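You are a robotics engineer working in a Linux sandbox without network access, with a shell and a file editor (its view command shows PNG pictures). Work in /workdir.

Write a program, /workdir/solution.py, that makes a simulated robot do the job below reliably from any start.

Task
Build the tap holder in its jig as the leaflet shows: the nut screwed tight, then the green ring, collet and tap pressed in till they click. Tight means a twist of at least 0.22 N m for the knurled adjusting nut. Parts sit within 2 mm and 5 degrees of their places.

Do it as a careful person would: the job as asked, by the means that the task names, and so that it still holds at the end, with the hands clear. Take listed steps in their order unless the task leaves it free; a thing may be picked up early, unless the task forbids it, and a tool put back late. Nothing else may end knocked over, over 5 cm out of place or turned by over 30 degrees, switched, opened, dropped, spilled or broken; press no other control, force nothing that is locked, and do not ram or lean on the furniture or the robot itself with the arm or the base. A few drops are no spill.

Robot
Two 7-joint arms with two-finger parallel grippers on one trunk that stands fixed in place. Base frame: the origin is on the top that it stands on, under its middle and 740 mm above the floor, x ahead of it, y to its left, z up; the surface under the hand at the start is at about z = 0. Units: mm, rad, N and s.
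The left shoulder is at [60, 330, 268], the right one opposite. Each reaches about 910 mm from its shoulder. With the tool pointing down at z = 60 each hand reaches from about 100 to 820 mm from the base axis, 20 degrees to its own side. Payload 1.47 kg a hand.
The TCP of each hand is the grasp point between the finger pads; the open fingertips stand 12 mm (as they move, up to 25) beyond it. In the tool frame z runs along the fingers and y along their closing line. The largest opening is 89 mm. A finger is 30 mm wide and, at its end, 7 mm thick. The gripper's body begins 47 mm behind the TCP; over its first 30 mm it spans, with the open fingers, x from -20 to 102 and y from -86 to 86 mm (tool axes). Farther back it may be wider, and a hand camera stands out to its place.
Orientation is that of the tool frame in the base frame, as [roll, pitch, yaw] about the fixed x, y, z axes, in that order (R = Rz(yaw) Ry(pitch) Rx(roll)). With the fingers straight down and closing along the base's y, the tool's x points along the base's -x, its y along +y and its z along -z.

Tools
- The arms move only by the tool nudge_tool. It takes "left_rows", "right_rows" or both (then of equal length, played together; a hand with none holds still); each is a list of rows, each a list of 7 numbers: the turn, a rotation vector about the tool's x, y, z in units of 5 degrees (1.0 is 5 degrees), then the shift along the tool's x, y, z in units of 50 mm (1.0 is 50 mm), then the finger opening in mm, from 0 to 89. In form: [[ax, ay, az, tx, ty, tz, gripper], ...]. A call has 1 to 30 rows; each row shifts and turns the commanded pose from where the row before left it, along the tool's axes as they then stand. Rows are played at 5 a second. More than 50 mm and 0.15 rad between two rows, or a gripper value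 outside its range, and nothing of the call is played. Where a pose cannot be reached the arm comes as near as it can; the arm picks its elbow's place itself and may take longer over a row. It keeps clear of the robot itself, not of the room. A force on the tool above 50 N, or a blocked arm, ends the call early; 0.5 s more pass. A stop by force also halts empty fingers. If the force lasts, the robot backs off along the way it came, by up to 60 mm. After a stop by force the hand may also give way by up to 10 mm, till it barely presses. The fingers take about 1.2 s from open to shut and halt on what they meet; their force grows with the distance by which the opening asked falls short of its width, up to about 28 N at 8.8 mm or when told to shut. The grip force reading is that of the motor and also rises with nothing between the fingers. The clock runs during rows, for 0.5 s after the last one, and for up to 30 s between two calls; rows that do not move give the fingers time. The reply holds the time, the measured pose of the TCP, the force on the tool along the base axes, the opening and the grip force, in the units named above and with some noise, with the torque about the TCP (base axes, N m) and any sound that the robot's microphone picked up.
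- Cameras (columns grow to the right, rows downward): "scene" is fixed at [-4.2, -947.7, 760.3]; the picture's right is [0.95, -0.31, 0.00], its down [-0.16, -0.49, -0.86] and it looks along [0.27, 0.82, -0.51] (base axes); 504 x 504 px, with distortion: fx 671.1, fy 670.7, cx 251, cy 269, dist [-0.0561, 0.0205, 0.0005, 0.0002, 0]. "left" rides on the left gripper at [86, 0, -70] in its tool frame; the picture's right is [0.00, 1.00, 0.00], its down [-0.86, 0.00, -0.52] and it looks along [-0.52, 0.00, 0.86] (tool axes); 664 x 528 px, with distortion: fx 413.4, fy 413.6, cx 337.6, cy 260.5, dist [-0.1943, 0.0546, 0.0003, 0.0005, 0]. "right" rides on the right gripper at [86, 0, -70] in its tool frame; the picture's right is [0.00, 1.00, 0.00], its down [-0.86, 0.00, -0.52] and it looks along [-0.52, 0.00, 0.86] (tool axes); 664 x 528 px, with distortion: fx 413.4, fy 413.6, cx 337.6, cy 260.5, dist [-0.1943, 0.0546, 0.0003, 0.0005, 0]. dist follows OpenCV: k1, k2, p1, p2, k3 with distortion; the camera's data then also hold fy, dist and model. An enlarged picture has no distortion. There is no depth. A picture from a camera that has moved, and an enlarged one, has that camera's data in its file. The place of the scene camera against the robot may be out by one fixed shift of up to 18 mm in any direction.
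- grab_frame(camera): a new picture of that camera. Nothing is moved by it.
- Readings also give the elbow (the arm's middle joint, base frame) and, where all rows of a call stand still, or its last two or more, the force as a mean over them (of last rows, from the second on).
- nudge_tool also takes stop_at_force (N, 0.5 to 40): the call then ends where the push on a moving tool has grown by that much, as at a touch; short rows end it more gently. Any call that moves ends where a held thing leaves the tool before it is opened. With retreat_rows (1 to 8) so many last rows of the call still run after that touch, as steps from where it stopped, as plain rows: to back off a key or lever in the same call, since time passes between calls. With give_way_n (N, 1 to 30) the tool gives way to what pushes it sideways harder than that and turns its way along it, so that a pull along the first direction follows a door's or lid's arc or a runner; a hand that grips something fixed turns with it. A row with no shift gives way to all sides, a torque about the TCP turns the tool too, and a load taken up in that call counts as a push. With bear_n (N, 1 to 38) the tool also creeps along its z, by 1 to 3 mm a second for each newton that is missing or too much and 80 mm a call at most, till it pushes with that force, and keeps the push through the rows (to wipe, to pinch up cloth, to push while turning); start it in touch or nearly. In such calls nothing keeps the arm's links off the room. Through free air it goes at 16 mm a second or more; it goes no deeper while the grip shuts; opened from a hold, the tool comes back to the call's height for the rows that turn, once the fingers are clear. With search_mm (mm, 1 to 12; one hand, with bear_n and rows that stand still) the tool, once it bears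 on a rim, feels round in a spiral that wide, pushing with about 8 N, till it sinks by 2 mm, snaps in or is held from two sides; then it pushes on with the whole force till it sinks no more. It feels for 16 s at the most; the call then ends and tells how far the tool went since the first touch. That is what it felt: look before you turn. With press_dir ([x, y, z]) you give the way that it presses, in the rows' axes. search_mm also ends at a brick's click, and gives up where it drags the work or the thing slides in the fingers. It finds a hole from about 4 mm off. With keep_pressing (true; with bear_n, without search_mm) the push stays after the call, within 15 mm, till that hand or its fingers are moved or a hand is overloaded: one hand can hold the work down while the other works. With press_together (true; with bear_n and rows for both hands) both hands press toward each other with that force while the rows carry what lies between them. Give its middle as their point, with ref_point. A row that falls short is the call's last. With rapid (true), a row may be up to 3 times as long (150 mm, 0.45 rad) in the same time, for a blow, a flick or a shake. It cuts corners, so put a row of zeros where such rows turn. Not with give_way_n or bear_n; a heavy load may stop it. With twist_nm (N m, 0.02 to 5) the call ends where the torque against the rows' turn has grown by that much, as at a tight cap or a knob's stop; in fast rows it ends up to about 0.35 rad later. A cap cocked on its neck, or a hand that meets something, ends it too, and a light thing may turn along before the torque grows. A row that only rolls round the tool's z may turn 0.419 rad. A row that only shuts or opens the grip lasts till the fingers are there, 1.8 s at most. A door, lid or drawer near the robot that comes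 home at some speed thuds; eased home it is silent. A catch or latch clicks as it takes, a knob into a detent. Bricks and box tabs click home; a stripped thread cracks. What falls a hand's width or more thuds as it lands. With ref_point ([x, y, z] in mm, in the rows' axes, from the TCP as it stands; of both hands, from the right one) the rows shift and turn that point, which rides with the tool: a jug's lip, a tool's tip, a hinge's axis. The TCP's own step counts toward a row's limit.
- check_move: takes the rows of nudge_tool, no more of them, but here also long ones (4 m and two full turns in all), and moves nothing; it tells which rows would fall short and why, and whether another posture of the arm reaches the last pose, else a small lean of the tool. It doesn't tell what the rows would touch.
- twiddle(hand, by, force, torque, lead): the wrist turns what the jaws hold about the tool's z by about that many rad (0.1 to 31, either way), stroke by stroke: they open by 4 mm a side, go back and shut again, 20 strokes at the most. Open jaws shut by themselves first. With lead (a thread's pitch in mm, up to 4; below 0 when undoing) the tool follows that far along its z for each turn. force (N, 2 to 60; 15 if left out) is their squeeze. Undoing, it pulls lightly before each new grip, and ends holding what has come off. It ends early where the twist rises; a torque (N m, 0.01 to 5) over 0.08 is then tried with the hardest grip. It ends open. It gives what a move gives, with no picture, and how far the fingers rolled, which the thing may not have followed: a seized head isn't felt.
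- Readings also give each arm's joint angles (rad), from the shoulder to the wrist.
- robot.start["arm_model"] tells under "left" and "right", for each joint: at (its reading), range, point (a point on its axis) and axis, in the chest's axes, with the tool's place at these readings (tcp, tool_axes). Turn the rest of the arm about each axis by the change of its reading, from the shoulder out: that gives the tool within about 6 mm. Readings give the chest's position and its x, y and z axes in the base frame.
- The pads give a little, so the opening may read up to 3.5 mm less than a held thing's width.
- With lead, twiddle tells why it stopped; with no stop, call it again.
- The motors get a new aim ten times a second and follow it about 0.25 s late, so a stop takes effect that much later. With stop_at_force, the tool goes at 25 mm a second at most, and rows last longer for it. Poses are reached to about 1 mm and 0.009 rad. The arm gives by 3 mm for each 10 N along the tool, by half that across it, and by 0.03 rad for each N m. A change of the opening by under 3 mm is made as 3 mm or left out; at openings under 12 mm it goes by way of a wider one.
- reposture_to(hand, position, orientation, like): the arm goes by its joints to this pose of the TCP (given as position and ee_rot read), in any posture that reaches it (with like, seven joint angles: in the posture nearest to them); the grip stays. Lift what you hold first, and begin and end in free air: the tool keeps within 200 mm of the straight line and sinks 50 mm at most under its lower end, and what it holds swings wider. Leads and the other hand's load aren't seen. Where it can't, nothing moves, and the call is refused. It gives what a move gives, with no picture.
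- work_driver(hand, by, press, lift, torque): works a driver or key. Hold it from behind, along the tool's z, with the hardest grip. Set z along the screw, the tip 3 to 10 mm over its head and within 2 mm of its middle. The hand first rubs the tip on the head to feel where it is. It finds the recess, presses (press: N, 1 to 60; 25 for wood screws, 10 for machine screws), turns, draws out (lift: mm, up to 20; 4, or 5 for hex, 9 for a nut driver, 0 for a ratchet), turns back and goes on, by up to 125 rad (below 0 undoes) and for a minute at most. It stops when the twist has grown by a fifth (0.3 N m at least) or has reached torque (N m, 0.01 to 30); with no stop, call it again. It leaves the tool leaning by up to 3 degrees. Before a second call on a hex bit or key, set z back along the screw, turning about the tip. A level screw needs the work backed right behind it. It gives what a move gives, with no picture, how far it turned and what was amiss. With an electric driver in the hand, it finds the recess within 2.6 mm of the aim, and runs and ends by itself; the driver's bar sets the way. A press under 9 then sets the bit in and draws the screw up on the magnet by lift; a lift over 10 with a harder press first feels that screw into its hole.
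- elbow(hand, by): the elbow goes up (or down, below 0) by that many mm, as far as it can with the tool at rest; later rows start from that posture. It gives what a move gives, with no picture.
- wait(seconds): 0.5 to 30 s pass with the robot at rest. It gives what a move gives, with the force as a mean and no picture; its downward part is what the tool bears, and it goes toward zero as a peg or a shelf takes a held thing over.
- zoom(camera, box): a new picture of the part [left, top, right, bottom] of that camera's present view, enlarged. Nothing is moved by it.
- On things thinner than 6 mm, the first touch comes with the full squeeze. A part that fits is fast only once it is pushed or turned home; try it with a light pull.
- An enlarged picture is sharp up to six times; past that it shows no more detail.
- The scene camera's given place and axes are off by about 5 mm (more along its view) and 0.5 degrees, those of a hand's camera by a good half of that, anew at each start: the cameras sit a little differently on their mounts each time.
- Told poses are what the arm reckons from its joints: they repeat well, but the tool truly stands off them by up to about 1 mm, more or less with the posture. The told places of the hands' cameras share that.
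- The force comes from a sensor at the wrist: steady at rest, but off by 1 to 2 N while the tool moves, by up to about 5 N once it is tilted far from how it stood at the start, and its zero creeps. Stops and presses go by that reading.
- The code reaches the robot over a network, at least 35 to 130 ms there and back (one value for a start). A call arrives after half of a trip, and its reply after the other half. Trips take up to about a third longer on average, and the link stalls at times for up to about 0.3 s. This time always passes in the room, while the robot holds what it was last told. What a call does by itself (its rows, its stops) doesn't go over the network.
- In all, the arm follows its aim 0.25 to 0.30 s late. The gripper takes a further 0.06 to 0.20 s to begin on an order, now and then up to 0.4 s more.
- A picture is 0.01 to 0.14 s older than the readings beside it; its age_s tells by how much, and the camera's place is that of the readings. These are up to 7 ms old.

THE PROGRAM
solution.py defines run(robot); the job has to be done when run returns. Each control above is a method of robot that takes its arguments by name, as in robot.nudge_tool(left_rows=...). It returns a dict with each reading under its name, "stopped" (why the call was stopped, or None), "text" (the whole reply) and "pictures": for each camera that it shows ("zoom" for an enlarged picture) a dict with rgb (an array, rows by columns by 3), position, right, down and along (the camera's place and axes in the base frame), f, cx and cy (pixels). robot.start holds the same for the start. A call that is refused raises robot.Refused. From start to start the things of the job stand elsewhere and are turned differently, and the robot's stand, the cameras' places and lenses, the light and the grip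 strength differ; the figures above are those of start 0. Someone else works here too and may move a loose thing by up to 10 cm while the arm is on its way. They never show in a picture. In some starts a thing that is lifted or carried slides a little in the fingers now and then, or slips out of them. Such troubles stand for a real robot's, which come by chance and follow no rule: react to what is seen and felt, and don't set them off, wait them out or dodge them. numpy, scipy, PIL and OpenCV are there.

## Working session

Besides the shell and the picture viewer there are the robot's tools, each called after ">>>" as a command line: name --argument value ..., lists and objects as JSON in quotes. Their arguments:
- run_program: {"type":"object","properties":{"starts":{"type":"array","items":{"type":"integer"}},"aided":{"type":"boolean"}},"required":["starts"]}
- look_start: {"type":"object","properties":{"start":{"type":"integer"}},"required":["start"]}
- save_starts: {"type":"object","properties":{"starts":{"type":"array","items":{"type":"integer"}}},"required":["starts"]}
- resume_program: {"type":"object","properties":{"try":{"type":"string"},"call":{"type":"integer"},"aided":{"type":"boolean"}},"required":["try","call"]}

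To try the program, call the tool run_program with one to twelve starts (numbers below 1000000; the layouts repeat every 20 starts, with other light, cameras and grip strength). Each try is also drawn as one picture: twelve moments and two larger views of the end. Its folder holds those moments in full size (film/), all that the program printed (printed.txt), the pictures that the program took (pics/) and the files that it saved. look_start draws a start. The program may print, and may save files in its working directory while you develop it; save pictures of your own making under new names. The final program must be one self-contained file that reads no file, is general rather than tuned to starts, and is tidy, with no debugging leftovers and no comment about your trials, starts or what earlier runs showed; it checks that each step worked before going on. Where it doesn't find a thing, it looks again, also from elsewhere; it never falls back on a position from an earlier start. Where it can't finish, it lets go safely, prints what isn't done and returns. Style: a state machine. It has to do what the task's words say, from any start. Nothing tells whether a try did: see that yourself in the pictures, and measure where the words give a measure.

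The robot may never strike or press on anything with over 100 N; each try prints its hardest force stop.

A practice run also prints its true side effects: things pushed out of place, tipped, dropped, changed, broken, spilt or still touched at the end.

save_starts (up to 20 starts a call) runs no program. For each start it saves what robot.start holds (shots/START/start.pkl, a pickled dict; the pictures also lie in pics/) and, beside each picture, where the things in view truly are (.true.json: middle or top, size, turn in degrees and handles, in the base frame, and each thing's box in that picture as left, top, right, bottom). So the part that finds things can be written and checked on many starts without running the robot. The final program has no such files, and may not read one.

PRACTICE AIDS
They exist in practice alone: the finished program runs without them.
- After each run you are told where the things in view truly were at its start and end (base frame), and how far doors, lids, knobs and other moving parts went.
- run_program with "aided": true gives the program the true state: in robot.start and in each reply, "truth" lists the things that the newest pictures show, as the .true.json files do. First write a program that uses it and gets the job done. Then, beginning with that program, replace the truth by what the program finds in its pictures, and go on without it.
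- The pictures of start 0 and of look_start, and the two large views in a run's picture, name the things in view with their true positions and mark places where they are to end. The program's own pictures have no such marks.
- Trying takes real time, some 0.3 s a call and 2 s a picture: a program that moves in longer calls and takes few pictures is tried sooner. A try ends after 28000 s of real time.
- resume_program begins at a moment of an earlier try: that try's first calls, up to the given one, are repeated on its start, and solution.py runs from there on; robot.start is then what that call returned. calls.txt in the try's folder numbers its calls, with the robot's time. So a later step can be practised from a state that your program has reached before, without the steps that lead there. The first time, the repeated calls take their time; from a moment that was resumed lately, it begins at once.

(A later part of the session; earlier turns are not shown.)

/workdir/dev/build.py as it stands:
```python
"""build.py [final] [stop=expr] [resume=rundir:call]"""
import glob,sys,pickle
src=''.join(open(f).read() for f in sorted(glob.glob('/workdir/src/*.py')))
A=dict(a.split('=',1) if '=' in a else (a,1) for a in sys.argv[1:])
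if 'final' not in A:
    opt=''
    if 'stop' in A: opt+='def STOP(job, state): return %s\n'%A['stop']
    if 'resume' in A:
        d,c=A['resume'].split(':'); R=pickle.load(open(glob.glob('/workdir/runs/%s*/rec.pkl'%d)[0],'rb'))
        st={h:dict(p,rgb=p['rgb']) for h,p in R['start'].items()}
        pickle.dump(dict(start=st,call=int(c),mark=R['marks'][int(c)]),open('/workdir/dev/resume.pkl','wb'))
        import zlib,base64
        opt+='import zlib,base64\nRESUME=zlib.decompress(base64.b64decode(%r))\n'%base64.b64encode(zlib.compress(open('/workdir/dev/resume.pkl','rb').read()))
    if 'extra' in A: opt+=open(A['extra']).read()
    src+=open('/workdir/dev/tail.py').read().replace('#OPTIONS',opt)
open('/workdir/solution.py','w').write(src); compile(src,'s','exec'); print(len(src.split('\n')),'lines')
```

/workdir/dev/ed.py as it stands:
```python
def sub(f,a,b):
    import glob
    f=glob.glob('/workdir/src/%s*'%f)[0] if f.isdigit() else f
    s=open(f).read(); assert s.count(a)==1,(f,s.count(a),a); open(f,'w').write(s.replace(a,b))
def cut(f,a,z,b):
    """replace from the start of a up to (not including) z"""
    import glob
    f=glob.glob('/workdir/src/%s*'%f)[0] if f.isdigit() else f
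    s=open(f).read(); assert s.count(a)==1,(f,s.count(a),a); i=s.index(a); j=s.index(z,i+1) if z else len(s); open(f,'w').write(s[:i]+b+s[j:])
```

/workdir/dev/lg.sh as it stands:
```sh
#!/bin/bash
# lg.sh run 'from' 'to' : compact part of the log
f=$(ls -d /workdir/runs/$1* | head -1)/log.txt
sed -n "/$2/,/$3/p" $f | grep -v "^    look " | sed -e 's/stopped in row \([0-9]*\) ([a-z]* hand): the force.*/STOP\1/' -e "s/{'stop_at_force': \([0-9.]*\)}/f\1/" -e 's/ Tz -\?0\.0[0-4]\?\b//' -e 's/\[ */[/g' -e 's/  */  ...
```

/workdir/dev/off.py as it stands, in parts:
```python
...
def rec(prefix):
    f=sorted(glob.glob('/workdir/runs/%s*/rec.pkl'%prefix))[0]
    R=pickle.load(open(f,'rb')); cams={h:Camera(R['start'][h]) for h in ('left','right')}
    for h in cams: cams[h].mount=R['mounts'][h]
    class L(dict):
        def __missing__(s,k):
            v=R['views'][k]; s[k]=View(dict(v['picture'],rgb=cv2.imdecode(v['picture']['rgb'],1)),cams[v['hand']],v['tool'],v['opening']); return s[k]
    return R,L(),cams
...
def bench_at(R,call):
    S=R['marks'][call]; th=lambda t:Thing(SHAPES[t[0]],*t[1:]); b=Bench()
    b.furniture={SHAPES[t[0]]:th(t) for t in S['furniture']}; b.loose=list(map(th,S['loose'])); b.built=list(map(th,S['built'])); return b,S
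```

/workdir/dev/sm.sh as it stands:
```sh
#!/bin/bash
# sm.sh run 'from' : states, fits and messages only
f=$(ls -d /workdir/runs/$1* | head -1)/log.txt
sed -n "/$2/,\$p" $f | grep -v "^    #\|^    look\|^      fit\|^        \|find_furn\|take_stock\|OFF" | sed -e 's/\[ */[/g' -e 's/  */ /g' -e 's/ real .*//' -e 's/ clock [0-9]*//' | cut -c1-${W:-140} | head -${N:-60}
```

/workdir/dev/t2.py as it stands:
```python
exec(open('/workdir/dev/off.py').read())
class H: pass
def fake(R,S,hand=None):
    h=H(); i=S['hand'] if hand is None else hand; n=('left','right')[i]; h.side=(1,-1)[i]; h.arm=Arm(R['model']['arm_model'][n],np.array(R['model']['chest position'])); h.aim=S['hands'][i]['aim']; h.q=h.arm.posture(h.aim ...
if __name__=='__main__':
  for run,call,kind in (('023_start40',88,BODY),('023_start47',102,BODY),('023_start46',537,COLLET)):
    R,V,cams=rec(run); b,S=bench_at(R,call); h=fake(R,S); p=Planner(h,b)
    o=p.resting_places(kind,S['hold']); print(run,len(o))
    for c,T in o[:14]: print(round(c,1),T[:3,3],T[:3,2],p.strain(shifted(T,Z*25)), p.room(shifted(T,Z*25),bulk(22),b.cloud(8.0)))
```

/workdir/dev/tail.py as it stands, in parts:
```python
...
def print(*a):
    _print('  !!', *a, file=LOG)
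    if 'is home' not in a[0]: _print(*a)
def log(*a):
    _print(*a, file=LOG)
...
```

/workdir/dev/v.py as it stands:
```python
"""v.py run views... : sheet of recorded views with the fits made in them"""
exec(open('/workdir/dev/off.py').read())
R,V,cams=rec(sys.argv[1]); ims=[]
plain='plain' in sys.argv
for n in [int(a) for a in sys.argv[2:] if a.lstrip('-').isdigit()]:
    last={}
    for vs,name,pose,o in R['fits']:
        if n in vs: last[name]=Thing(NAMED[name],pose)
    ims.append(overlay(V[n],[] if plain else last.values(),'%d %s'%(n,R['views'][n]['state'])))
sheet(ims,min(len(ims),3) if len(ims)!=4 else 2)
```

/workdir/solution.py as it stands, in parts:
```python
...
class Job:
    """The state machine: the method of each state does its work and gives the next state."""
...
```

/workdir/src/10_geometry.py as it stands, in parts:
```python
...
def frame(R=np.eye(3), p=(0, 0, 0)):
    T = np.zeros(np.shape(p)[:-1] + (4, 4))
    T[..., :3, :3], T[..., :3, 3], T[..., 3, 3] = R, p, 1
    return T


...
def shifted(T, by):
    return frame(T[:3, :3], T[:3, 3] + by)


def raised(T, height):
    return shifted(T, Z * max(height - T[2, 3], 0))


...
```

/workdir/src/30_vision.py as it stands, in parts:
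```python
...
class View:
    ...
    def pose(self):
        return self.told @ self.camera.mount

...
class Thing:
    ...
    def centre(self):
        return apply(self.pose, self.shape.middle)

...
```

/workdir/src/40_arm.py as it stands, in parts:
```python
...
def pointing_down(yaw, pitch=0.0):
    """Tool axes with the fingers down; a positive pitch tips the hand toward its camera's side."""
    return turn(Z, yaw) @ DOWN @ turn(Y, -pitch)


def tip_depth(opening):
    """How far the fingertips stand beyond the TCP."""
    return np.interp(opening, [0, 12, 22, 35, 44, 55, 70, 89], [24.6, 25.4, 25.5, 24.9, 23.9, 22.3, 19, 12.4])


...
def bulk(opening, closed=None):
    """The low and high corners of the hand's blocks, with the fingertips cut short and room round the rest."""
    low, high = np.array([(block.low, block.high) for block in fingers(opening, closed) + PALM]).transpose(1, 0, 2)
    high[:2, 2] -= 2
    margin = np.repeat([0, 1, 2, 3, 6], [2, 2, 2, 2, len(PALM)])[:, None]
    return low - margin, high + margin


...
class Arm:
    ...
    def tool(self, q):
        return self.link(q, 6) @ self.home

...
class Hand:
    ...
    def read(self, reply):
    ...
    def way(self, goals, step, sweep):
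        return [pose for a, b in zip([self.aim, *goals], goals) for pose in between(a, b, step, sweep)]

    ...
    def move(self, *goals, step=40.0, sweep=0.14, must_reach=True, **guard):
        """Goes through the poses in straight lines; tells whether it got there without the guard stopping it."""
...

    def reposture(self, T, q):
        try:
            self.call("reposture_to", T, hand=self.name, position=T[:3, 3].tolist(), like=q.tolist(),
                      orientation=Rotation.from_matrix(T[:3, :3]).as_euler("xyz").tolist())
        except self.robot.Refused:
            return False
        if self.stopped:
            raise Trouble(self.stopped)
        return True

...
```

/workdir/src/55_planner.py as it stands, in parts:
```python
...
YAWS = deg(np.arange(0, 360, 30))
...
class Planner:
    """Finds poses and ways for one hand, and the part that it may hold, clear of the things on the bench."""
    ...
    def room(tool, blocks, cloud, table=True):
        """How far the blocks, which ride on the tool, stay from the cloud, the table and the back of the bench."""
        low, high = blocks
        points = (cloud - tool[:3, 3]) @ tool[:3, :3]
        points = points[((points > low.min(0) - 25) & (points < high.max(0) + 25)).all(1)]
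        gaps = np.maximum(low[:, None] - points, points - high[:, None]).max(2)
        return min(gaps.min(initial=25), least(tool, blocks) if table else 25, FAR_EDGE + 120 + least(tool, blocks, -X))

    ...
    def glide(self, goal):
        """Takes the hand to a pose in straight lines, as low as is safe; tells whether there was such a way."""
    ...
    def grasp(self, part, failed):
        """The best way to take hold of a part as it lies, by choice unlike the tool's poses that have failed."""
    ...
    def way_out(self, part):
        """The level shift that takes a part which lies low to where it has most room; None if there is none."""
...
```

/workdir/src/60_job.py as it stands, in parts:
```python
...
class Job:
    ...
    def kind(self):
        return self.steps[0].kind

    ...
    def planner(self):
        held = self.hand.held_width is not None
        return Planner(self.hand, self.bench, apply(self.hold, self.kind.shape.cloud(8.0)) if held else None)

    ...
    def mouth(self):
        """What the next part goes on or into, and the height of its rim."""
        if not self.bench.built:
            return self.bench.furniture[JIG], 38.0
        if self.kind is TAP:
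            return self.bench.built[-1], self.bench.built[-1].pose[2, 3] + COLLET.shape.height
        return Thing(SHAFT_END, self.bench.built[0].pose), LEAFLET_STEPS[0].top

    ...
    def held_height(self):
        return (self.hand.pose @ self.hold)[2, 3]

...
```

```bash
cd /workdir && N=42 W=190 dev/lg.sh 035_start145 'GRASP' 'INSERT'
```

```text
== GRASP wave spring call 391 clock 550 tries 2 real 403 cpu 3
 grasp None t3.8
== DRAG wave spring call 391 clock 550 tries 2 real 407 cpu 7
 #392 l n1 [313. 46.9 137.6] r[-0. 0. 90.] w0.0 F [0.2 -0.5 -0.2] 
 #394 l n12 [312.8 84.6 49.1] r[-0.2 0.1 29.8] w0.0 F [0.1 -0.3 0. ] 
 carry True t0.1
 #395 l n20 [313.6 84.7 29.5] r[-0.3 0.1 29.9] w0.0 F [0.1 -0.2 0.2] f3.0 STOP16
 #396 l n7 [313.4 84.7 29.5] r[-0.3 0.1 29.9] w0.0 F [0.2 -0.4 0. ] f3.0 STOP3
 #397 l n12 [347.6 114.2 29.4] r[-0.3 0.1 29.9] w0.0 F [-0.5 -1.1 2.5] {'bear_n': 4.0, 'stop_at_force': 15.0} 
 #398 l n4 [347.5 114. 68.2] r[-0.3 0.1 29.9] w0.0 F [0.1 -0.4 -0.2] 
== FIND wave spring call 398 clock 570 tries 3 real 421 cpu 7
 #399 l n1 [347.4 113.8 68. ] r[-0.3 0.1 29.9] w88.8 F [0.1 -0.4 -0.1] 
 #400 l n4 [347.5 113.6 198.6] r[-0.4 0. 29.9] w88.8 F [0. -0.1 -0.2] 
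 #401 l repos n0 [314.8 95.7 200.5] r[-0.2 0. 29.9] w88.8 F [0.2 -0.2 -0.3] 
 #403 l n2 [314.5 95.6 138.4] r[-0.2 0.1 29.9] w88.8 F [0.1 -0.5 -0.2] 
 #405 l n2 [314.1 95.9 200.1] r[-0.3 0.1 29.9] w88.8 F [0.4 -0.4 0. ] 
 #406 l repos n0 [366.6 81.4 200.1] r[-0.1 -0.1 120.2] w88.8 F [0. -0.3 -0.2] 
 #408 l n2 [366.3 81.5 137.8] r[-0.1 -0.1 120.1] w88.8 F [0.1 -0.3 -0.1] 
 fit wave spring [346.3 114.4 1.7] ax[-0. -0.01 1. ] (0.90 0.94) moved [-0. 0.01 -0. ]
 make_out wave spring [346.3 114.4 1.7] ax[-0. -0.01 1. ] (0.90 0.94) t0.7
== GRASP wave spring call 409 clock 580 tries 3 real 429 cpu 8
 grasp [346.3 114.4 25.4] r[0. 0. 140.] lean 0 hold [0. 0. 25.8] open 58 w 42 cost 4.8 t0.2
 #410 l n1 [366.1 81.6 138. ] r[-0.2 0. 120.1] w57.9 F [0.4 -0.1 -0.3] 
 #411 l n2 [366.3 81.3 199.5] r[-0.2 0. 120.1] w57.9 F [0.3 -0.3 -0.4] 
 #412 l repos n0 [346.8 114.3 200.3] r[-0.2 0.2 140. ] w57.9 F [0.3 -0.6 0. ] 
 #414 l n4 [345.8 114.7 68.3] r[-0.3 0.1 139.9] w57.9 F [0. -0.1 0. ] 
 fit wave spring [346.7 114.5 1.9] ax[0.01 -0. 1. ] (0.87 0.90) moved [0.36 0.1 0.18]
 #417 l n3 [346.4 114.4 35.5] r[-0.3 0.1 139.9] w57.9 F [0.1 -0.2 -0.3] 
 #418 l n2 [346.5 114.5 30.6] r[-0.3 0.1 139.9] w57.9 F [0.2 -0.3 0. ] f6.0 
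 #419 l n5 [346.9 114. 24.3] r[-0.3 0.1 139.9] w57.9 F [0.3 -0.1 -0.2] f4.0 
 #420 l n1 [346.9 113.9 24.5] r[-0.3 0.2 139.9] w41.9 F [0.2 -0.3 0.1] 
 #421 l n4 [346.9 114.3 79.2] r[-0.3 0.2 139.9] w41.9 F [0.1 -0.3 -0.3] 
== INSERT wave spring call 421 clock 594 tries 3 real 438 cpu 9
```

```bash
cd /workdir && N=40 W=150 dev/sm.sh 033_start156 'FIND collet'; echo; N=26 W=150 dev/sm.sh 033_start149 'DROP holder'; grep -n "side effects\|displaced\|pushed" runs/033_start150/printed.txt | head
```

```text
== FIND collet call 661 tries 1
 make_out None t1.0
 !! the collet isn't where it seemed to be
 spot collet collet [393.7 149.5 15.9] ax[0.85 0.33 -0.42] (0.00 0.00) t2.6
== FIND collet call 677 tries 2
 make_out None t1.0
 !! the collet isn't where it seemed to be
== SURVEY collet call 690 tries 3
== TAKE_STOCK collet call 704 tries 3
 spot collet collet [511.1 -72. 10.3] ax[0.92 -0.33 0.22] (0.00 0.00) t2.9
== FIND collet call 704 tries 4
 make_out collet [526.8 -74.9 10.2] ax[0.5 0.84 0.23] (0.61 0.55) t0.8
== GRASP collet call 713 tries 4
 grasp None t1.7
== FIND collet call 713 tries 5
 make_out collet [525.9 -75.1 9.5] ax[0.5 0.83 0.23] (0.70 0.56) t0.9
== GRASP collet call 724 tries 5
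 grasp None t1.2
== FIND collet call 724 tries 6
 make_out collet [527. -75.4 10.8] ax[0.51 0.84 0.21] (0.60 0.57) t0.8
== GRASP collet call 737 tries 6
 grasp None t1.6
== FIND collet call 737 tries 7
 make_out collet [526. -75.6 10.3] ax[0.5 0.84 0.22] (0.68 0.55) t0.9
== GRASP collet call 748 tries 7
 grasp None t1.6
== FIND collet call 748 tries 8
 make_out collet [526.9 -75.4 10.5] ax[0.5 0.84 0.22] (0.59 0.61) t0.8
== GRASP collet call 759 tries 8
 grasp None t1.5
== FIND collet call 759 tries 9
 make_out collet [526. -75.3 10. ] ax[0.5 0.83 0.23] (0.71 0.56) t0.8
== GRASP collet call 770 tries 9
 grasp None t1.4
== FIND collet call 770 tries 10
 make_out collet [527. -75.5 10.6] ax[0.5 0.84 0.21] (0.59 0.59) t0.8
== GRASP collet call 781 tries 10
 grasp None t1.5
== FIND collet call 781 tries 11
 make_out collet [525.9 -75.3 9.8] ax[0.5 0.83 0.23] (0.71 0.55) t0.9

 DROP holder body [349.7 -99.5 185.4]
 !! insert: the part left the fingers
== RECOVER holder body call 91 tries 3
== FIND holder body call 93 tries 4
 make_out None t2.4
 !! the holder body isn't where it seemed to be
 spot holder body holder body [443.1 -115.1 26.6] ax[0.63 -0.77 0.11] (0.69 0.85) t3.2
== FIND holder body call 108 tries 5
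 make_out holder body [443.3 -114.5 26.2] ax[0.63 -0.77 0.11] (0.69 0.69) t1.8
== GRASP holder body call 117 tries 5
 grasp [451.3 -135.2 40.7] r[32.8 23.5 -32.5] lean 55 hold [49.9 0. 51.9] open 39 w 23 cost 12.6 t3.6
== SET_DOWN holder body call 129 tries 5
 hold [49.94 -0.21 51.98] [-0.82 -0.01 -0.57] was [49.95 0. 52.21] [-0.82 0. -0.57] [0.74 0.74 0.2 0.23 0.26 0.74 0.51 0.34 0.27 0.24]
 check: right hand would fall short: row 3, 4, 5 (row 3: joint 2, 7 at its end (1 is at the shoulder); short by 23.0 mm and 0.367 rad; another posture
 REFUSED reposture_to it found no way there; nothing moved
 REFUSED reposture_to it found no way there; nothing moved
 REFUSED reposture_to it found no way there; nothing moved
 REFUSED reposture_to it found no way there; nothing moved
 check: right hand would fall short: row 4, 5 (row 4: joint 2, 3, 7 at its end (1 is at the shoulder); short by 22.0 mm and 0.489 rad; another posture
 REFUSED reposture_to it found no way there; nothing moved
 check: right hand would fall short: row 4, 5 (row 4: joint 3, 7 at its end (1 is at the shoulder); short by 45.0 mm and 0.559 rad; another posture of
 REFUSED reposture_to it found no way there; nothing moved
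 REFUSED reposture_to it found no way there; nothing moved
 check: right hand would fall short: row 4, 5 (row 4: joint 2, 7 at its end (1 is at the shoulder); short by 30.0 mm and 0.314 rad; another posture of
 REFUSED reposture_to it found no way there; nothing moved
 carry False t1.0
```

```bash
cd /workdir && sed -n '/call 661/,/call 713/p' runs/033_start156/log.txt | grep "look" | tr '\n' ' '; N=70 W=200 dev/lg.sh 033_start149 'SET_DOWN holder body call 129' 'FIND' | grep -v "check:\|REFUSED" | head -50; grep -i "truly, at the" runs/033_start156/printed.txt | cut -c1-50; ls runs/033_start156
```

```text
    look 82 right     look 83 right     look 84 right     look 85 right     look 86 left     look 87 left     look 88 left     look 89 left     look 90 left     look 91 right     look 92 right     look 93 right     look 94 right     look 95 right == SET_DOWN holder body call 129 clock 222 tries 5 real 294 cpu 56
 hold [49.94 -0.21 51.98] [-0.82 -0.01 -0.57] was [49.95 0. 52.21] [-0.82 0. -0.57] [0.74 0.74 0.2 0.23 0.26 0.74 0.51 0.34 0.27 0.24]
 #132 r n9 [450.8 -134.6 420.7] r[32.5 23.5 -32.8] w22.9 F [-0.5 -2.8 -2.2] 
 OFF [-10.7 163.2 0.7] q [-1.53 0.82 2.16 2. -0.14 1.19 -1.78] "7]\nright_elbow: [110.9, -521.8, 490.0]\nright joints allow a turn about the tool's z of: [5.411, -1.92]\nchest position: [0.1, 0.0, 268
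 OFF [45.1 186. 80.7] q [-1.53 0.82 2.16 2. -0.14 1.19 -1.78] "7]\nright_elbow: [110.9, -521.8, 490.0]\nright joints allow a turn about the tool's z of: [5.411, -1.92]\nchest position: [0.1, 0.0, 268.
 OFF [45.1 186. 0.7] q [-1.53 0.82 2.16 2. -0.14 1.19 -1.78] "7]\nright_elbow: [110.9, -521.8, 490.0]\nright joints allow a turn about the tool's z of: [5.411, -1.92]\nchest position: [0.1, 0.0, 268.0
 OFF [33.7 108.2 0.7] q [-1.53 0.82 2.16 2. -0.14 1.19 -1.78] "7]\nright_elbow: [110.9, -521.8, 490.0]\nright joints allow a turn about the tool's z of: [5.411, -1.92]\nchest position: [0.1, 0.0, 268.
 OFF [39.3 113.2 0.7] q [-1.53 0.82 2.16 2. -0.14 1.19 -1.78] 'right hand would fall short: row 4, 5 (row 4: joint 2, 3, 7 at its end (1 is at the shoulder); short by 22.0 mm and 0.489 rad; another po
 OFF [39.3 213.2 150.7] q [-1.53 0.82 2.16 2. -0.14 1.19 -1.78] 'right hand would fall short: row 4, 5 (row 4: joint 3, 7 at its end (1 is at the shoulder); short by 45.0 mm and 0.559 rad; another pos
 OFF [39.3 213.2 0.7] q [-1.53 0.82 2.16 2. -0.14 1.19 -1.78] 'right hand would fall short: row 4, 5 (row 4: joint 3, 7 at its end (1 is at the shoulder); short by 45.0 mm and 0.559 rad; another postu
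 OFF [46.5 214.8 150.7] q [-1.53 0.82 2.16 2. -0.14 1.19 -1.78] 'right hand would fall short: row 4, 5 (row 4: joint 2, 7 at its end (1 is at the shoulder); short by 30.0 mm and 0.314 rad; another pos
 carry False t1.0
 !! set_down: no place to put the part down
== RECOVER holder body call 135 clock 225 tries 6 real 308 cpu 58
 #136 r n1 [451.2 -134.9 420.5] r[32.5 23.4 -32.8] w22.9 F [-0.4 -2.7 -2.2] 
== SET_DOWN holder body call 136 clock 228 tries 6 real 309 cpu 58
 hold [50.03 -0.26 52.27] [-0.82 -0.01 -0.57] was [49.94 -0.21 51.98] [-0.82 -0.01 -0.57] [0.68 0.67 0.24 0.25 0.24 0.68 0.49 0.23 0.22 0.28]
 OFF [-10.4 163.2 0.5] q [-1.53 0.82 2.16 2. -0.14 1.19 -1.78] 'right hand would fall short: row 4, 5 (row 4: joint 3, 7 at its end (1 is at the shoulder); short by 39.0 mm and 0.611 rad; another post
 OFF [33.9 108.1 0.5] q [-1.53 0.82 2.16 2. -0.14 1.19 -1.78] 'right hand would fall short: row 4, 5 (row 4: joint 3, 7 at its end (1 is at the shoulder); short by 39.0 mm and 0.611 rad; another postu
 OFF [39.6 113.2 0.5] q [-1.53 0.82 2.16 2. -0.14 1.19 -1.78] 'right hand would fall short: row 4, 5 (row 4: joint 2, 3, 7 at its end (1 is at the shoulder); short by 22.0 mm and 0.489 rad; another po
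 OFF [45.4 185.4 220.5] q [-1.53 0.82 2.16 2. -0.14 1.19 -1.78] 'right hand would fall short: row 4, 5 (row 4: joint 2, 3, 7 at its end (1 is at the shoulder); short by 22.0 mm and 0.489 rad; another 
 OFF [45.4 185.4 80.5] q [-1.53 0.82 2.16 2. -0.14 1.19 -1.78] 'right hand would fall short: row 4, 5 (row 4: joint 2, 3, 7 at its end (1 is at the shoulder); short by 22.0 mm and 0.489 rad; another p
 OFF [45.4 185.4 0.5] q [-1.53 0.82 2.16 2. -0.14 1.19 -1.78] 'right hand would fall short: row 4, 5 (row 4: joint 2, 3, 7 at its end (1 is at the shoulder); short by 22.0 mm and 0.489 rad; another po
 OFF [39.6 213.2 150.5] q [-1.53 0.82 2.16 2. -0.14 1.19 -1.78] 'right hand would fall short: row 4, 5 (row 4: joint 3, 7 at its end (1 is at the shoulder); short by 45.0 mm and 0.559 rad; another pos
 OFF [39.6 213.2 0.5] q [-1.53 0.82 2.16 2. -0.14 1.19 -1.78] 'right hand would fall short: row 4, 5 (row 4: joint 3, 7 at its end (1 is at the shoulder); short by 45.0 mm and 0.559 rad; another postu
 OFF [47. 214.8 150.5] q [-1.53 0.82 2.16 2. -0.14 1.19 -1.78] 'right hand would fall short: row 4, 5 (row 4: joint 2, 7 at its end (1 is at the shoulder); short by 31.0 mm and 0.314 rad; another post
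 carry False t1.0
 !! set_down: no place to put the part down
== RECOVER holder body call 141 clock 228 tries 7 real 319 cpu 60
 #142 r n1 [451.2 -134.9 420.5] r[32.5 23.4 -32.8] w22.9 F [-0.4 -2.7 -2.2] 
== SET_DOWN holder body call 142 clock 232 tries 7 real 320 cpu 60
 hold [50.06 -0.27 52.23] [-0.82 -0.01 -0.57] was [50.03 -0.26 52.27] [-0.82 -0.01 -0.57] [0.65 0.66 0.24 0.21 0.22 0.66 0.49 0.43 0.22 0.19]
 OFF [-10.4 163.2 0.5] q [-1.53 0.82 2.16 2. -0.14 1.19 -1.78] 'right hand would fall short: row 4, 5 (row 4: joint 3, 7 at its end (1 is at the shoulder); short by 39.0 mm and 0.611 rad; another post
 OFF [33.9 108.1 0.5] q [-1.53 0.82 2.16 2. -0.14 1.19 -1.78] 'right hand would fall short: row 4, 5 (row 4: joint 3, 7 at its end (1 is at the shoulder); short by 39.0 mm and 0.611 rad; another postu
 OFF [39.6 113.2 0.5] q [-1.53 0.82 2.16 2. -0.14 1.19 -1.78] 'right hand would fall short: row 4, 5 (row 4: joint 2, 3, 7 at its end (1 is at the shoulder); short by 22.0 mm and 0.489 rad; another po
 OFF [45.4 185.5 220.5] q [-1.53 0.82 2.16 2. -0.14 1.19 -1.78] 'right hand would fall short: row 4, 5 (row 4: joint 2, 3, 7 at its end (1 is at the shoulder); short by 22.0 mm and 0.489 rad; another 
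 #146 r repos n0 [405.9 -320.9 339.9] r[-1.2 -55.1 -89.2] w22.9 F [1.1 4. -5.2] Tz -0.15 
 #148 r n7 [406.1 -320.9 95.3] r[-0.5 -55.4 -89.8] w22.9 F [1.1 3.7 -5.1] Tz -0.15 
 carry True t0.5
calls.txt
film
film.png
log.txt
pics
printed.txt
rec.pkl
solution.py
```

```bash
cd /workdir && grep -c REFUSED runs/03[01]_*/log.txt | tr '\n' ' '; grep -n "collet\|DROP" runs/033_start156/log.txt | sed -e 's/\[ */[/g' -e 's/  */ /g' | cut -c1-200 | head -12; ulimit -v 3000000; timeout 60 python3 dev/v.py 033_start156 82 83 94 95
```

```text
runs/030_start100/log.txt:0 runs/030_start101/log.txt:0 runs/030_start103/log.txt:0 runs/030_start104/log.txt:0 runs/030_start106/log.txt:0 runs/030_start109/log.txt:0 runs/030_start110/log.txt:0 runs/030_start111/log.txt:0 runs/031_start108/log.txt:0 runs/031_start115/log.txt:8 runs/031_start117/log.txt:0 runs/031_start118/log.txt:0 runs/031_start119/log.txt:0 runs/031_start120/log.txt:0 runs/031_start124/log.txt:0 runs/031_start127/log.txt:0 73: spot collet collet [462.5 -20. 14.5] ax[0. 0. -1.] (0.00 0.00) t4.6
74: take_stock tap [252.8 -261. 52.3] ax[0.01 0.01 1. ] (0.44 0.85); drive ring [274.9 188.8 24.2] ax[-0.04 0.02 1. ] (0.49 0.97); collet [462.5 -20. 14.5] ax[0. 0. -1.] (0.00 0.00) t13.5
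142: DROP holder body [348.7 -0.4 185. ]
439: DROP pressure plate [180.7 -178.9 99.5]
522: DROP wave spring [349.2 99.4 168.8]
781:== FIND collet call 661 clock 1060 tries 1 real 1296 cpu 120
791: fit collet [452.7 -27.7 9.7] ax[0.03 1. -0.02] (0.13 0.07) moved [0.14 -0.21 -0.19]
793: !! the collet isn't where it seemed to be
799: spot collet collet [393.7 149.5 15.9] ax[0.85 0.33 -0.42] (0.00 0.00) t2.6
800: take_stock collet [393.7 149.5 15.9] ax[0.85 0.33 -0.42] (0.00 0.00) t2.6
801:== FIND collet call 677 clock 1078 tries 2 real 1312 cpu 125
812: fit collet [361.7 125.4 35.3] ax[-0.37 -0.77 0.52] (0.27 0.99) moved [0.15 0.43 0.31]
```

View /workdir/view/a.png

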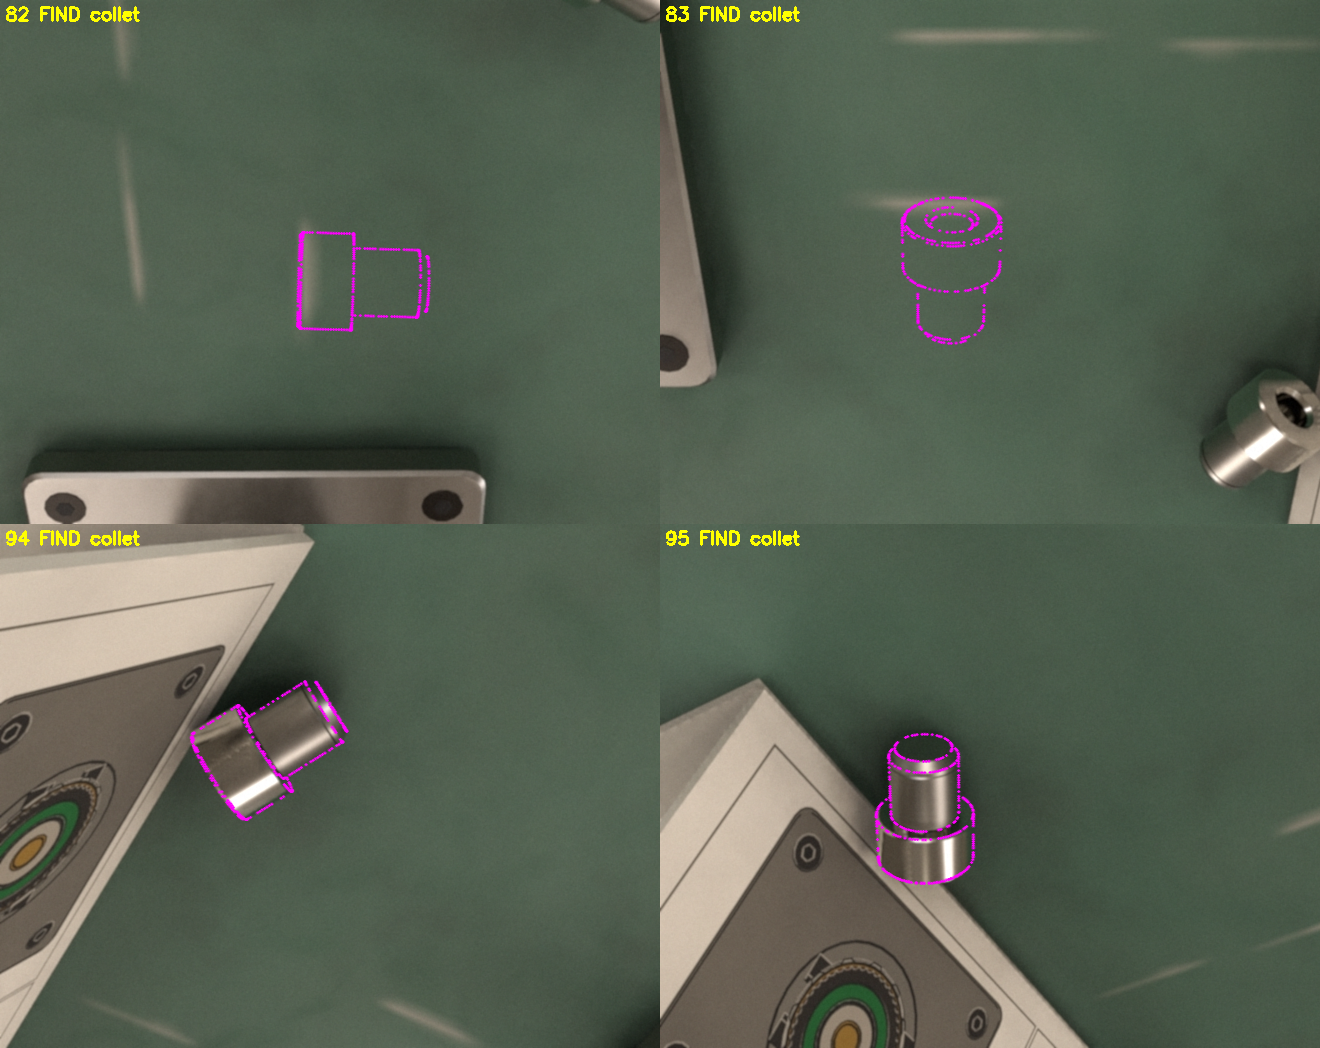

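```bash
cd /workdir && cat > /tmp/a.py <<'EOF'
exec(open('/workdir/dev/t2.py').read().split("if __name__")[0])
R,V,cams=rec('033_start156'); last=None
for i,v in enumerate(R['views']):
    for t in v['truth'] or []:
        if t['name']=='tap collet':
            c=t.get('centre') or t.get('middle')
            if c!=last: print(i,v['state'],c); last=c
b,S=bench_at(R,713); part=b.loose[S['part']]; p=Planner(fake(R,S),b); way=p.way_out(part); print(way)
top = np.r_[part.centre[:2], part.cloud(4.0)[:, 2].max() + tip_depth(0)]
cloud=b.cloud(6.0,part)
print([round(min(Planner.room(shifted(frame(pointing_down(y),top), way * share), bulk(0.0), cloud) for share in (0, 0.5, 1)),1) for y in YAWS])
print(p.grasp(part,[]))
EOF
ulimit -v 3000000; timeout 100 python3 /tmp/a.py; N=24 W=200 dev/lg.sh 031_start115 'REFUSED' 'zzz' | cut -c1-150;  grep -B6 -m1 REFUSED runs/031_start115/log.txt | cut -c1-160
```

```text
0 SURVEY holder body [456.0, -15.0, 11.0]
26 FIND holder body [527.0, -76.0, 10.0]
[-44.32   7.81   0.  ]
[np.float64(5.2), np.float64(4.9), np.float64(0.1), np.float64(-1.1), np.float64(0.2), np.float64(-18.7), np.float64(-19.6), np.float64(-19.7), np.float64(-2.5), np.float64(-1.1), np.float64(0.2), np.float64(4.3)]
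None
 REFUSED reposture_to it found no way there; nothing moved
 #109 l n2 [349.7 -0.8 420.5] r[0.2 -0.8 -12.1] w22.7 F [0.3 -0.3 -2.8] 
 REFUSED reposture_to it found no way there; nothing moved
 check: left hand would fall short: row 2, 3, 4, 5 (row 2: joint 7 at its end (1 is at the shoulder); short by 0.0 mm and 0.471 rad; another posture o
 REFUSED reposture_to it found no way there; nothing moved
 OFF [-0.5 -1.3 220.5] q [1.99 0.98 -2.16 1.5 0.92 2.08 3.06] 'left hand would fall short: row 2, 3, 4, 5 (row 2: joint 7 at its end (1 is at the shou
 REFUSED reposture_to it found no way there; nothing moved
 OFF [-0.5 -1.3 150.5] q [1.99 0.98 -2.16 1.5 0.92 2.08 3.06] 'left hand would fall short: row 2, 3, 4, 5 (row 2: joint 7 at its end (1 is at the shou
 REFUSED reposture_to it found no way there; nothing moved
 OFF [-0.5 -1.3 80.5] q [1.99 0.98 -2.16 1.5 0.92 2.08 3.06] 'left hand would fall short: row 2, 3, 4, 5 (row 2: joint 7 at its end (1 is at the shoul
 REFUSED reposture_to it found no way there; nothing moved
 check: left hand would fall short: row 2, 3, 4 (row 2: joint 7 at its end (1 is at the shoulder); short by 1.0 mm and 0.559 rad; another posture of t
 REFUSED reposture_to it found no way there; nothing moved
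 OFF [-0.3 -0.9 150.5] q [1.99 0.98 -2.16 1.5 0.92 2.08 3.06] 'left hand would fall short: row 2, 3, 4 (row 2: joint 7 at its end (1 is at the shoulde
 REFUSED reposture_to it found no way there; nothing moved
 OFF [-0.3 -0.9 80.5] q [1.99 0.98 -2.16 1.5 0.92 2.08 3.06] 'left hand would fall short: row 2, 3, 4 (row 2: joint 7 at its end (1 is at the shoulder
 #112 l repos n0 [350.5 0.4 420.4] r[0.4 -0.2 78.1] w22.7 F [0. -0.3 -2.9] 
 #114 l n6 [350.1 -0.1 186.1] r[0.3 -0.1 78.2] w22.7 F [0. -0.1 -2.7] 
 carry True t0.6
 hold [-0.62 1.11 99.97] [0.04 -0. -1. ] was [-0.22 0.02 92.98] [-0. 0.01 -1. ] [0.31 0.75 0.28 0.33 0.36]
 mouth size120 [349.5 0.6 23. ] ax[0. -0. 1.] (0.56 0.86) [0.56 0.56 0.56 0.56 0.56]
 #116 l n1 [351.3 4.1 192.4] r[-0.2 2.2 77.7] w22.7 F [0.1 -0.3 -2.5] 
 hold [-0.56 0.68 99.49] [0.04 -0. -1. ] was [-0.62 1.11 99.97] [0.04 -0. -1. ] [0.78 0.78 0.28 0.27 0.4 ]
 mouth size120 [349.6 0.7 22.9] ax[-0. -0. 1.] (0.54 0.87) [0.54 0.53 0.54 0.53 0.53]
  !! the body's dogs didn't find the slots
    #106 185s l nudge n6 [349.1   0.1 184. ] r[  0.1  -0.8 -12.1] w22.7 F [ 0.3 -0.1 -2.8] Tz -0.01 q7 3.1   
      OFF [-1.7 -0.4 -2. ] q [ 2.31  1.01 -1.8   2.16  0.98  1.42  3.05] 
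== INSERT holder body call 106 clock 185 tries 2 real 283 cpu 46
    check: left hand would fall short: row 2, 3, 4, 5 (row 2: the arm would meet the robot's body; short by 1.0 mm and 0.803 rad; another posture of the arm rea
    #108 186s l nudge n4 [350.2  -0.5 340.6] r[  0.2  -0.8 -12. ] w22.7 F [ 0.2 -0.2 -2.8] Tz -0.01 q7 3.1   
    REFUSED reposture_to it found no way there; nothing moved
```

```bash
cd /workdir && cat > /tmp/e.py <<'EOF'
exec(open('/workdir/dev/ed.py').read())
sub('40','''    def reposture(self, T, q):
        try:''','''    def reposture(self, T, q, may_split=True):
        """Goes to a pose by the joints, in two halves if need be; tells whether the arm found a way."""
        try:''')
sub('40','''        except self.robot.Refused:
            return False
''','''        except self.robot.Refused:
            half = (self.q + q) / 2
            return may_split and self.reposture(self.arm.tool(half), half, False) and self.reposture(T, q, False)
''')
EOF
python3 /tmp/e.py; python3 dev/build.py resume=033_start149:129 stop="job.tries>6 or len(job.steps)<12"
```

```text
1972 lines
```

>>> resume_program --try "033_start149" --call 129

```text
start 149: the program ran to its end; ended at 325 s after 70 calls; force stops 0; side effects: none; picture: runs/036_start149/film.png
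truly, at the start (base frame, mm): holder body middle [479.0, 278.0, 48.0], turned -81.0 degrees; friction disc middle [330.0, 194.0, 22.0], turned -77.0 degrees; drive ring middle [273.0, 103.0, 25.0], turned -77.0 degrees; friction disc middle [256.0, 177.0, 22.0], turned -77.0 degrees; pressure plate middle [229.0, -316.0, 23.0], turned -95.0 degrees; wave spring middle [347.0, 120.0, 23.0], turned -77.0 degrees; slip washer middle [365.0, 46.0, 22.0], turned -77.0 degrees; knurled adjusting nut middle [235.0, -241.0, 26.0], turned -95.0 degrees; size ring middle [218.0, -153.0, 5.0], turned -131.0 degrees; tap collet middle [437.0, -416.0, 11.0], turned 178.0 degrees; machine tap middle [298.0, -399.0, 53.0], turned -95.0 degrees; leaflet middle [573.0, 12.0, 133.0], turned -92.0 degrees; ring board middle [310.0, 112.0, 13.0], turned -77.0 degrees; fittings board middle [266.0, -320.0, 16.0], turned -95.0 degrees
truly, at the end (base frame, mm): holder body middle [350.0, -100.0, 63.0], turned -90.0 degrees; friction disc middle [330.0, 194.0, 22.0], turned -77.0 degrees; drive ring middle [273.0, 103.0, 25.0], turned -77.0 degrees; friction disc middle [256.0, 177.0, 22.0], turned -77.0 degrees; pressure plate middle [229.0, -316.0, 23.0], turned -95.0 degrees; wave spring middle [347.0, 120.0, 23.0], turned -77.0 degrees; wave spring middle [222.0, -392.0, 23.0], turned -95.0 degrees; slip washer middle [365.0, 46.0, 22.0], turned -77.0 degrees; knurled adjusting nut middle [235.0, -241.0, 26.0], turned -95.0 degrees; size ring middle [218.0, -153.0, 5.0], turned -131.0 degrees; tap collet middle [437.0, -416.0, 11.0], turned 178.0 degrees; machine tap middle [298.0, -399.0, 53.0], turned -95.0 degrees; leaflet middle [573.0, 12.0, 133.0], turned -92.0 degrees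; ring board middle [310.0, 112.0, 13.0], turned -77.0 degrees; fittings board middle [266.0, -320.0, 16.0], turned -95.0 degrees
```

```bash
cd /workdir && N=70 W=200 dev/lg.sh 036_start149 'SET_DOWN' 'FIND' | grep -v "OFF" | cut -c1-150 | head -30
```

```text
== SET_DOWN holder body call 129 clock 0 tries 1 real 105 cpu 1
 hold [50.16 0.04 51.99] [-0.82 -0.01 -0.57] was [49.95 0. 52.21] [-0.82 0. -0.57] [0.74 0.74 0.2 0.24 0.21 0.74 0.74 0.31 0.27 0.36]
 check: right hand would fall short: row 3, 4, 5 (row 3: joint 2, 7 at its end (1 is at the shoulder); short by 23.0 mm and 0.367 rad; another posture
 #132 r n9 [451.2 -135.4 421.1] r[32.8 23.7 -32.6] w22.9 F [-0.4 -2.6 -2. ] Tz -0.05 
 REFUSED reposture_to it found no way there; nothing moved
 #133 r repos n0 [472.3 -212.9 280.5] r[-50.6 -5.3 -142.9] w22.9 F [-1.7 -1.7 -1.6] Tz -0.25 
 #134 r repos n0 [461.9 -297.6 420.6] r[-0.8 -55.4 121. ] w22.9 F [-1.4 -2.3 -1.2] Tz -0.28 
 #136 r n9 [462.2 -297.6 96.1] r[-0.9 -55.4 120.5] w22.9 F [-1. -2.3 -1.2] Tz -0.25 
 carry True t0.2
 hold [49.53 0.46 52.93] [-0.82 -0.01 -0.57] was [50.16 0.04 51.99] [-0.82 -0.01 -0.57] [0.64 0.64 0.26 0.18 0.2 0.65 0.42 0.29 0.2 0.18]
 #138 r n1 [460.9 -297.3 96.2] r[-1.1 -54.9 120.7] w22.9 F [-1.4 -2.4 -1.3] Tz -0.3 
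 #139 r n6 [461.2 -297.5 75.7] r[-1. -54.9 120.7] w22.9 F [-1.4 -2.4 -1.3] Tz -0.29 f5.0 
 #140 r n9 [461.3 -297.1 71.5] r[-1.1 -54.9 120.7] w22.9 F [-1.3 -2.2 -1.3] Tz -0.27 f3.0 STOP7
 #141 r n5 [461.6 -297.1 71.5] r[-1. -54.9 120.7] w22.9 F [-1.5 -2.2 -1.2] Tz -0.29 f3.0 STOP3
 #142 r n1 [461.6 -297.1 71.6] r[-1. -54.9 120.7] w37.5 F [-1.4 -2.4 1.6] Tz -0.29 
 #143 r n5 [476.2 -323.2 101.5] r[-1. -54.9 120.6] w37.5 F [-1.2 -2.2 1.3] Tz -0.25 
== FIND holder body call 143 clock 243 tries 2 real 129 cpu 2
```

```bash
cd /workdir && cat > dev/x_drop.py <<'EOF'
_ins, _lu0 = Job.insert, Job.line_up
_plan = {}
def _drop(job):
    h = job.hand; log('    DROP', job.kind.name, h.pose[:3, 3])
    job.robot.nudge_tool(**{h.name + '_rows': [[0, 0, 0, 0, 0, 0, h.width + 10]] * 4})
    h.move(h.aim)
def _i(self):
    if not _plan:
        _plan['rng'] = rng = np.random.default_rng(int(self.robot.start['pictures']['left']['rgb'].sum()))
        w = np.array([2.5, 2.5, 1.5, 1.5, 1.5, .7, .7, 1, .7, 1, .7, 2.])
        for k in rng.choice(np.arange(1, 13), 4, replace=False, p=w / w.sum()): _plan[int(k)] = int(rng.choice(3, p=[.4, .45, .15]))
        log('PLAN', _plan)
    mode = _plan.get(len(self.steps))
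    if mode in (0, 1):
        del _plan[len(self.steps)]
        if mode == 1:
            m, rim = self.mouth(); h = self.hand; s = _plan['rng'].uniform(.15, .85); z = rim + 35 + h.pose[2, 3] - self.held_height()
            goal = raised(shifted(h.aim, (m.pose - h.aim)[:3, 3] * (s, s, 0)), z)
            self.planner.glide(goal)
        _drop(self)
    return _ins(self)
def _l(self):
    if _plan.get(len(self.steps)) == 2:
        del _plan[len(self.steps)]; _drop(self)
    return _lu0(self)
Job.insert, Job.line_up = _i, _l
EOF
python3 dev/build.py extra=dev/x_drop.py
```

```text
1995 lines
```

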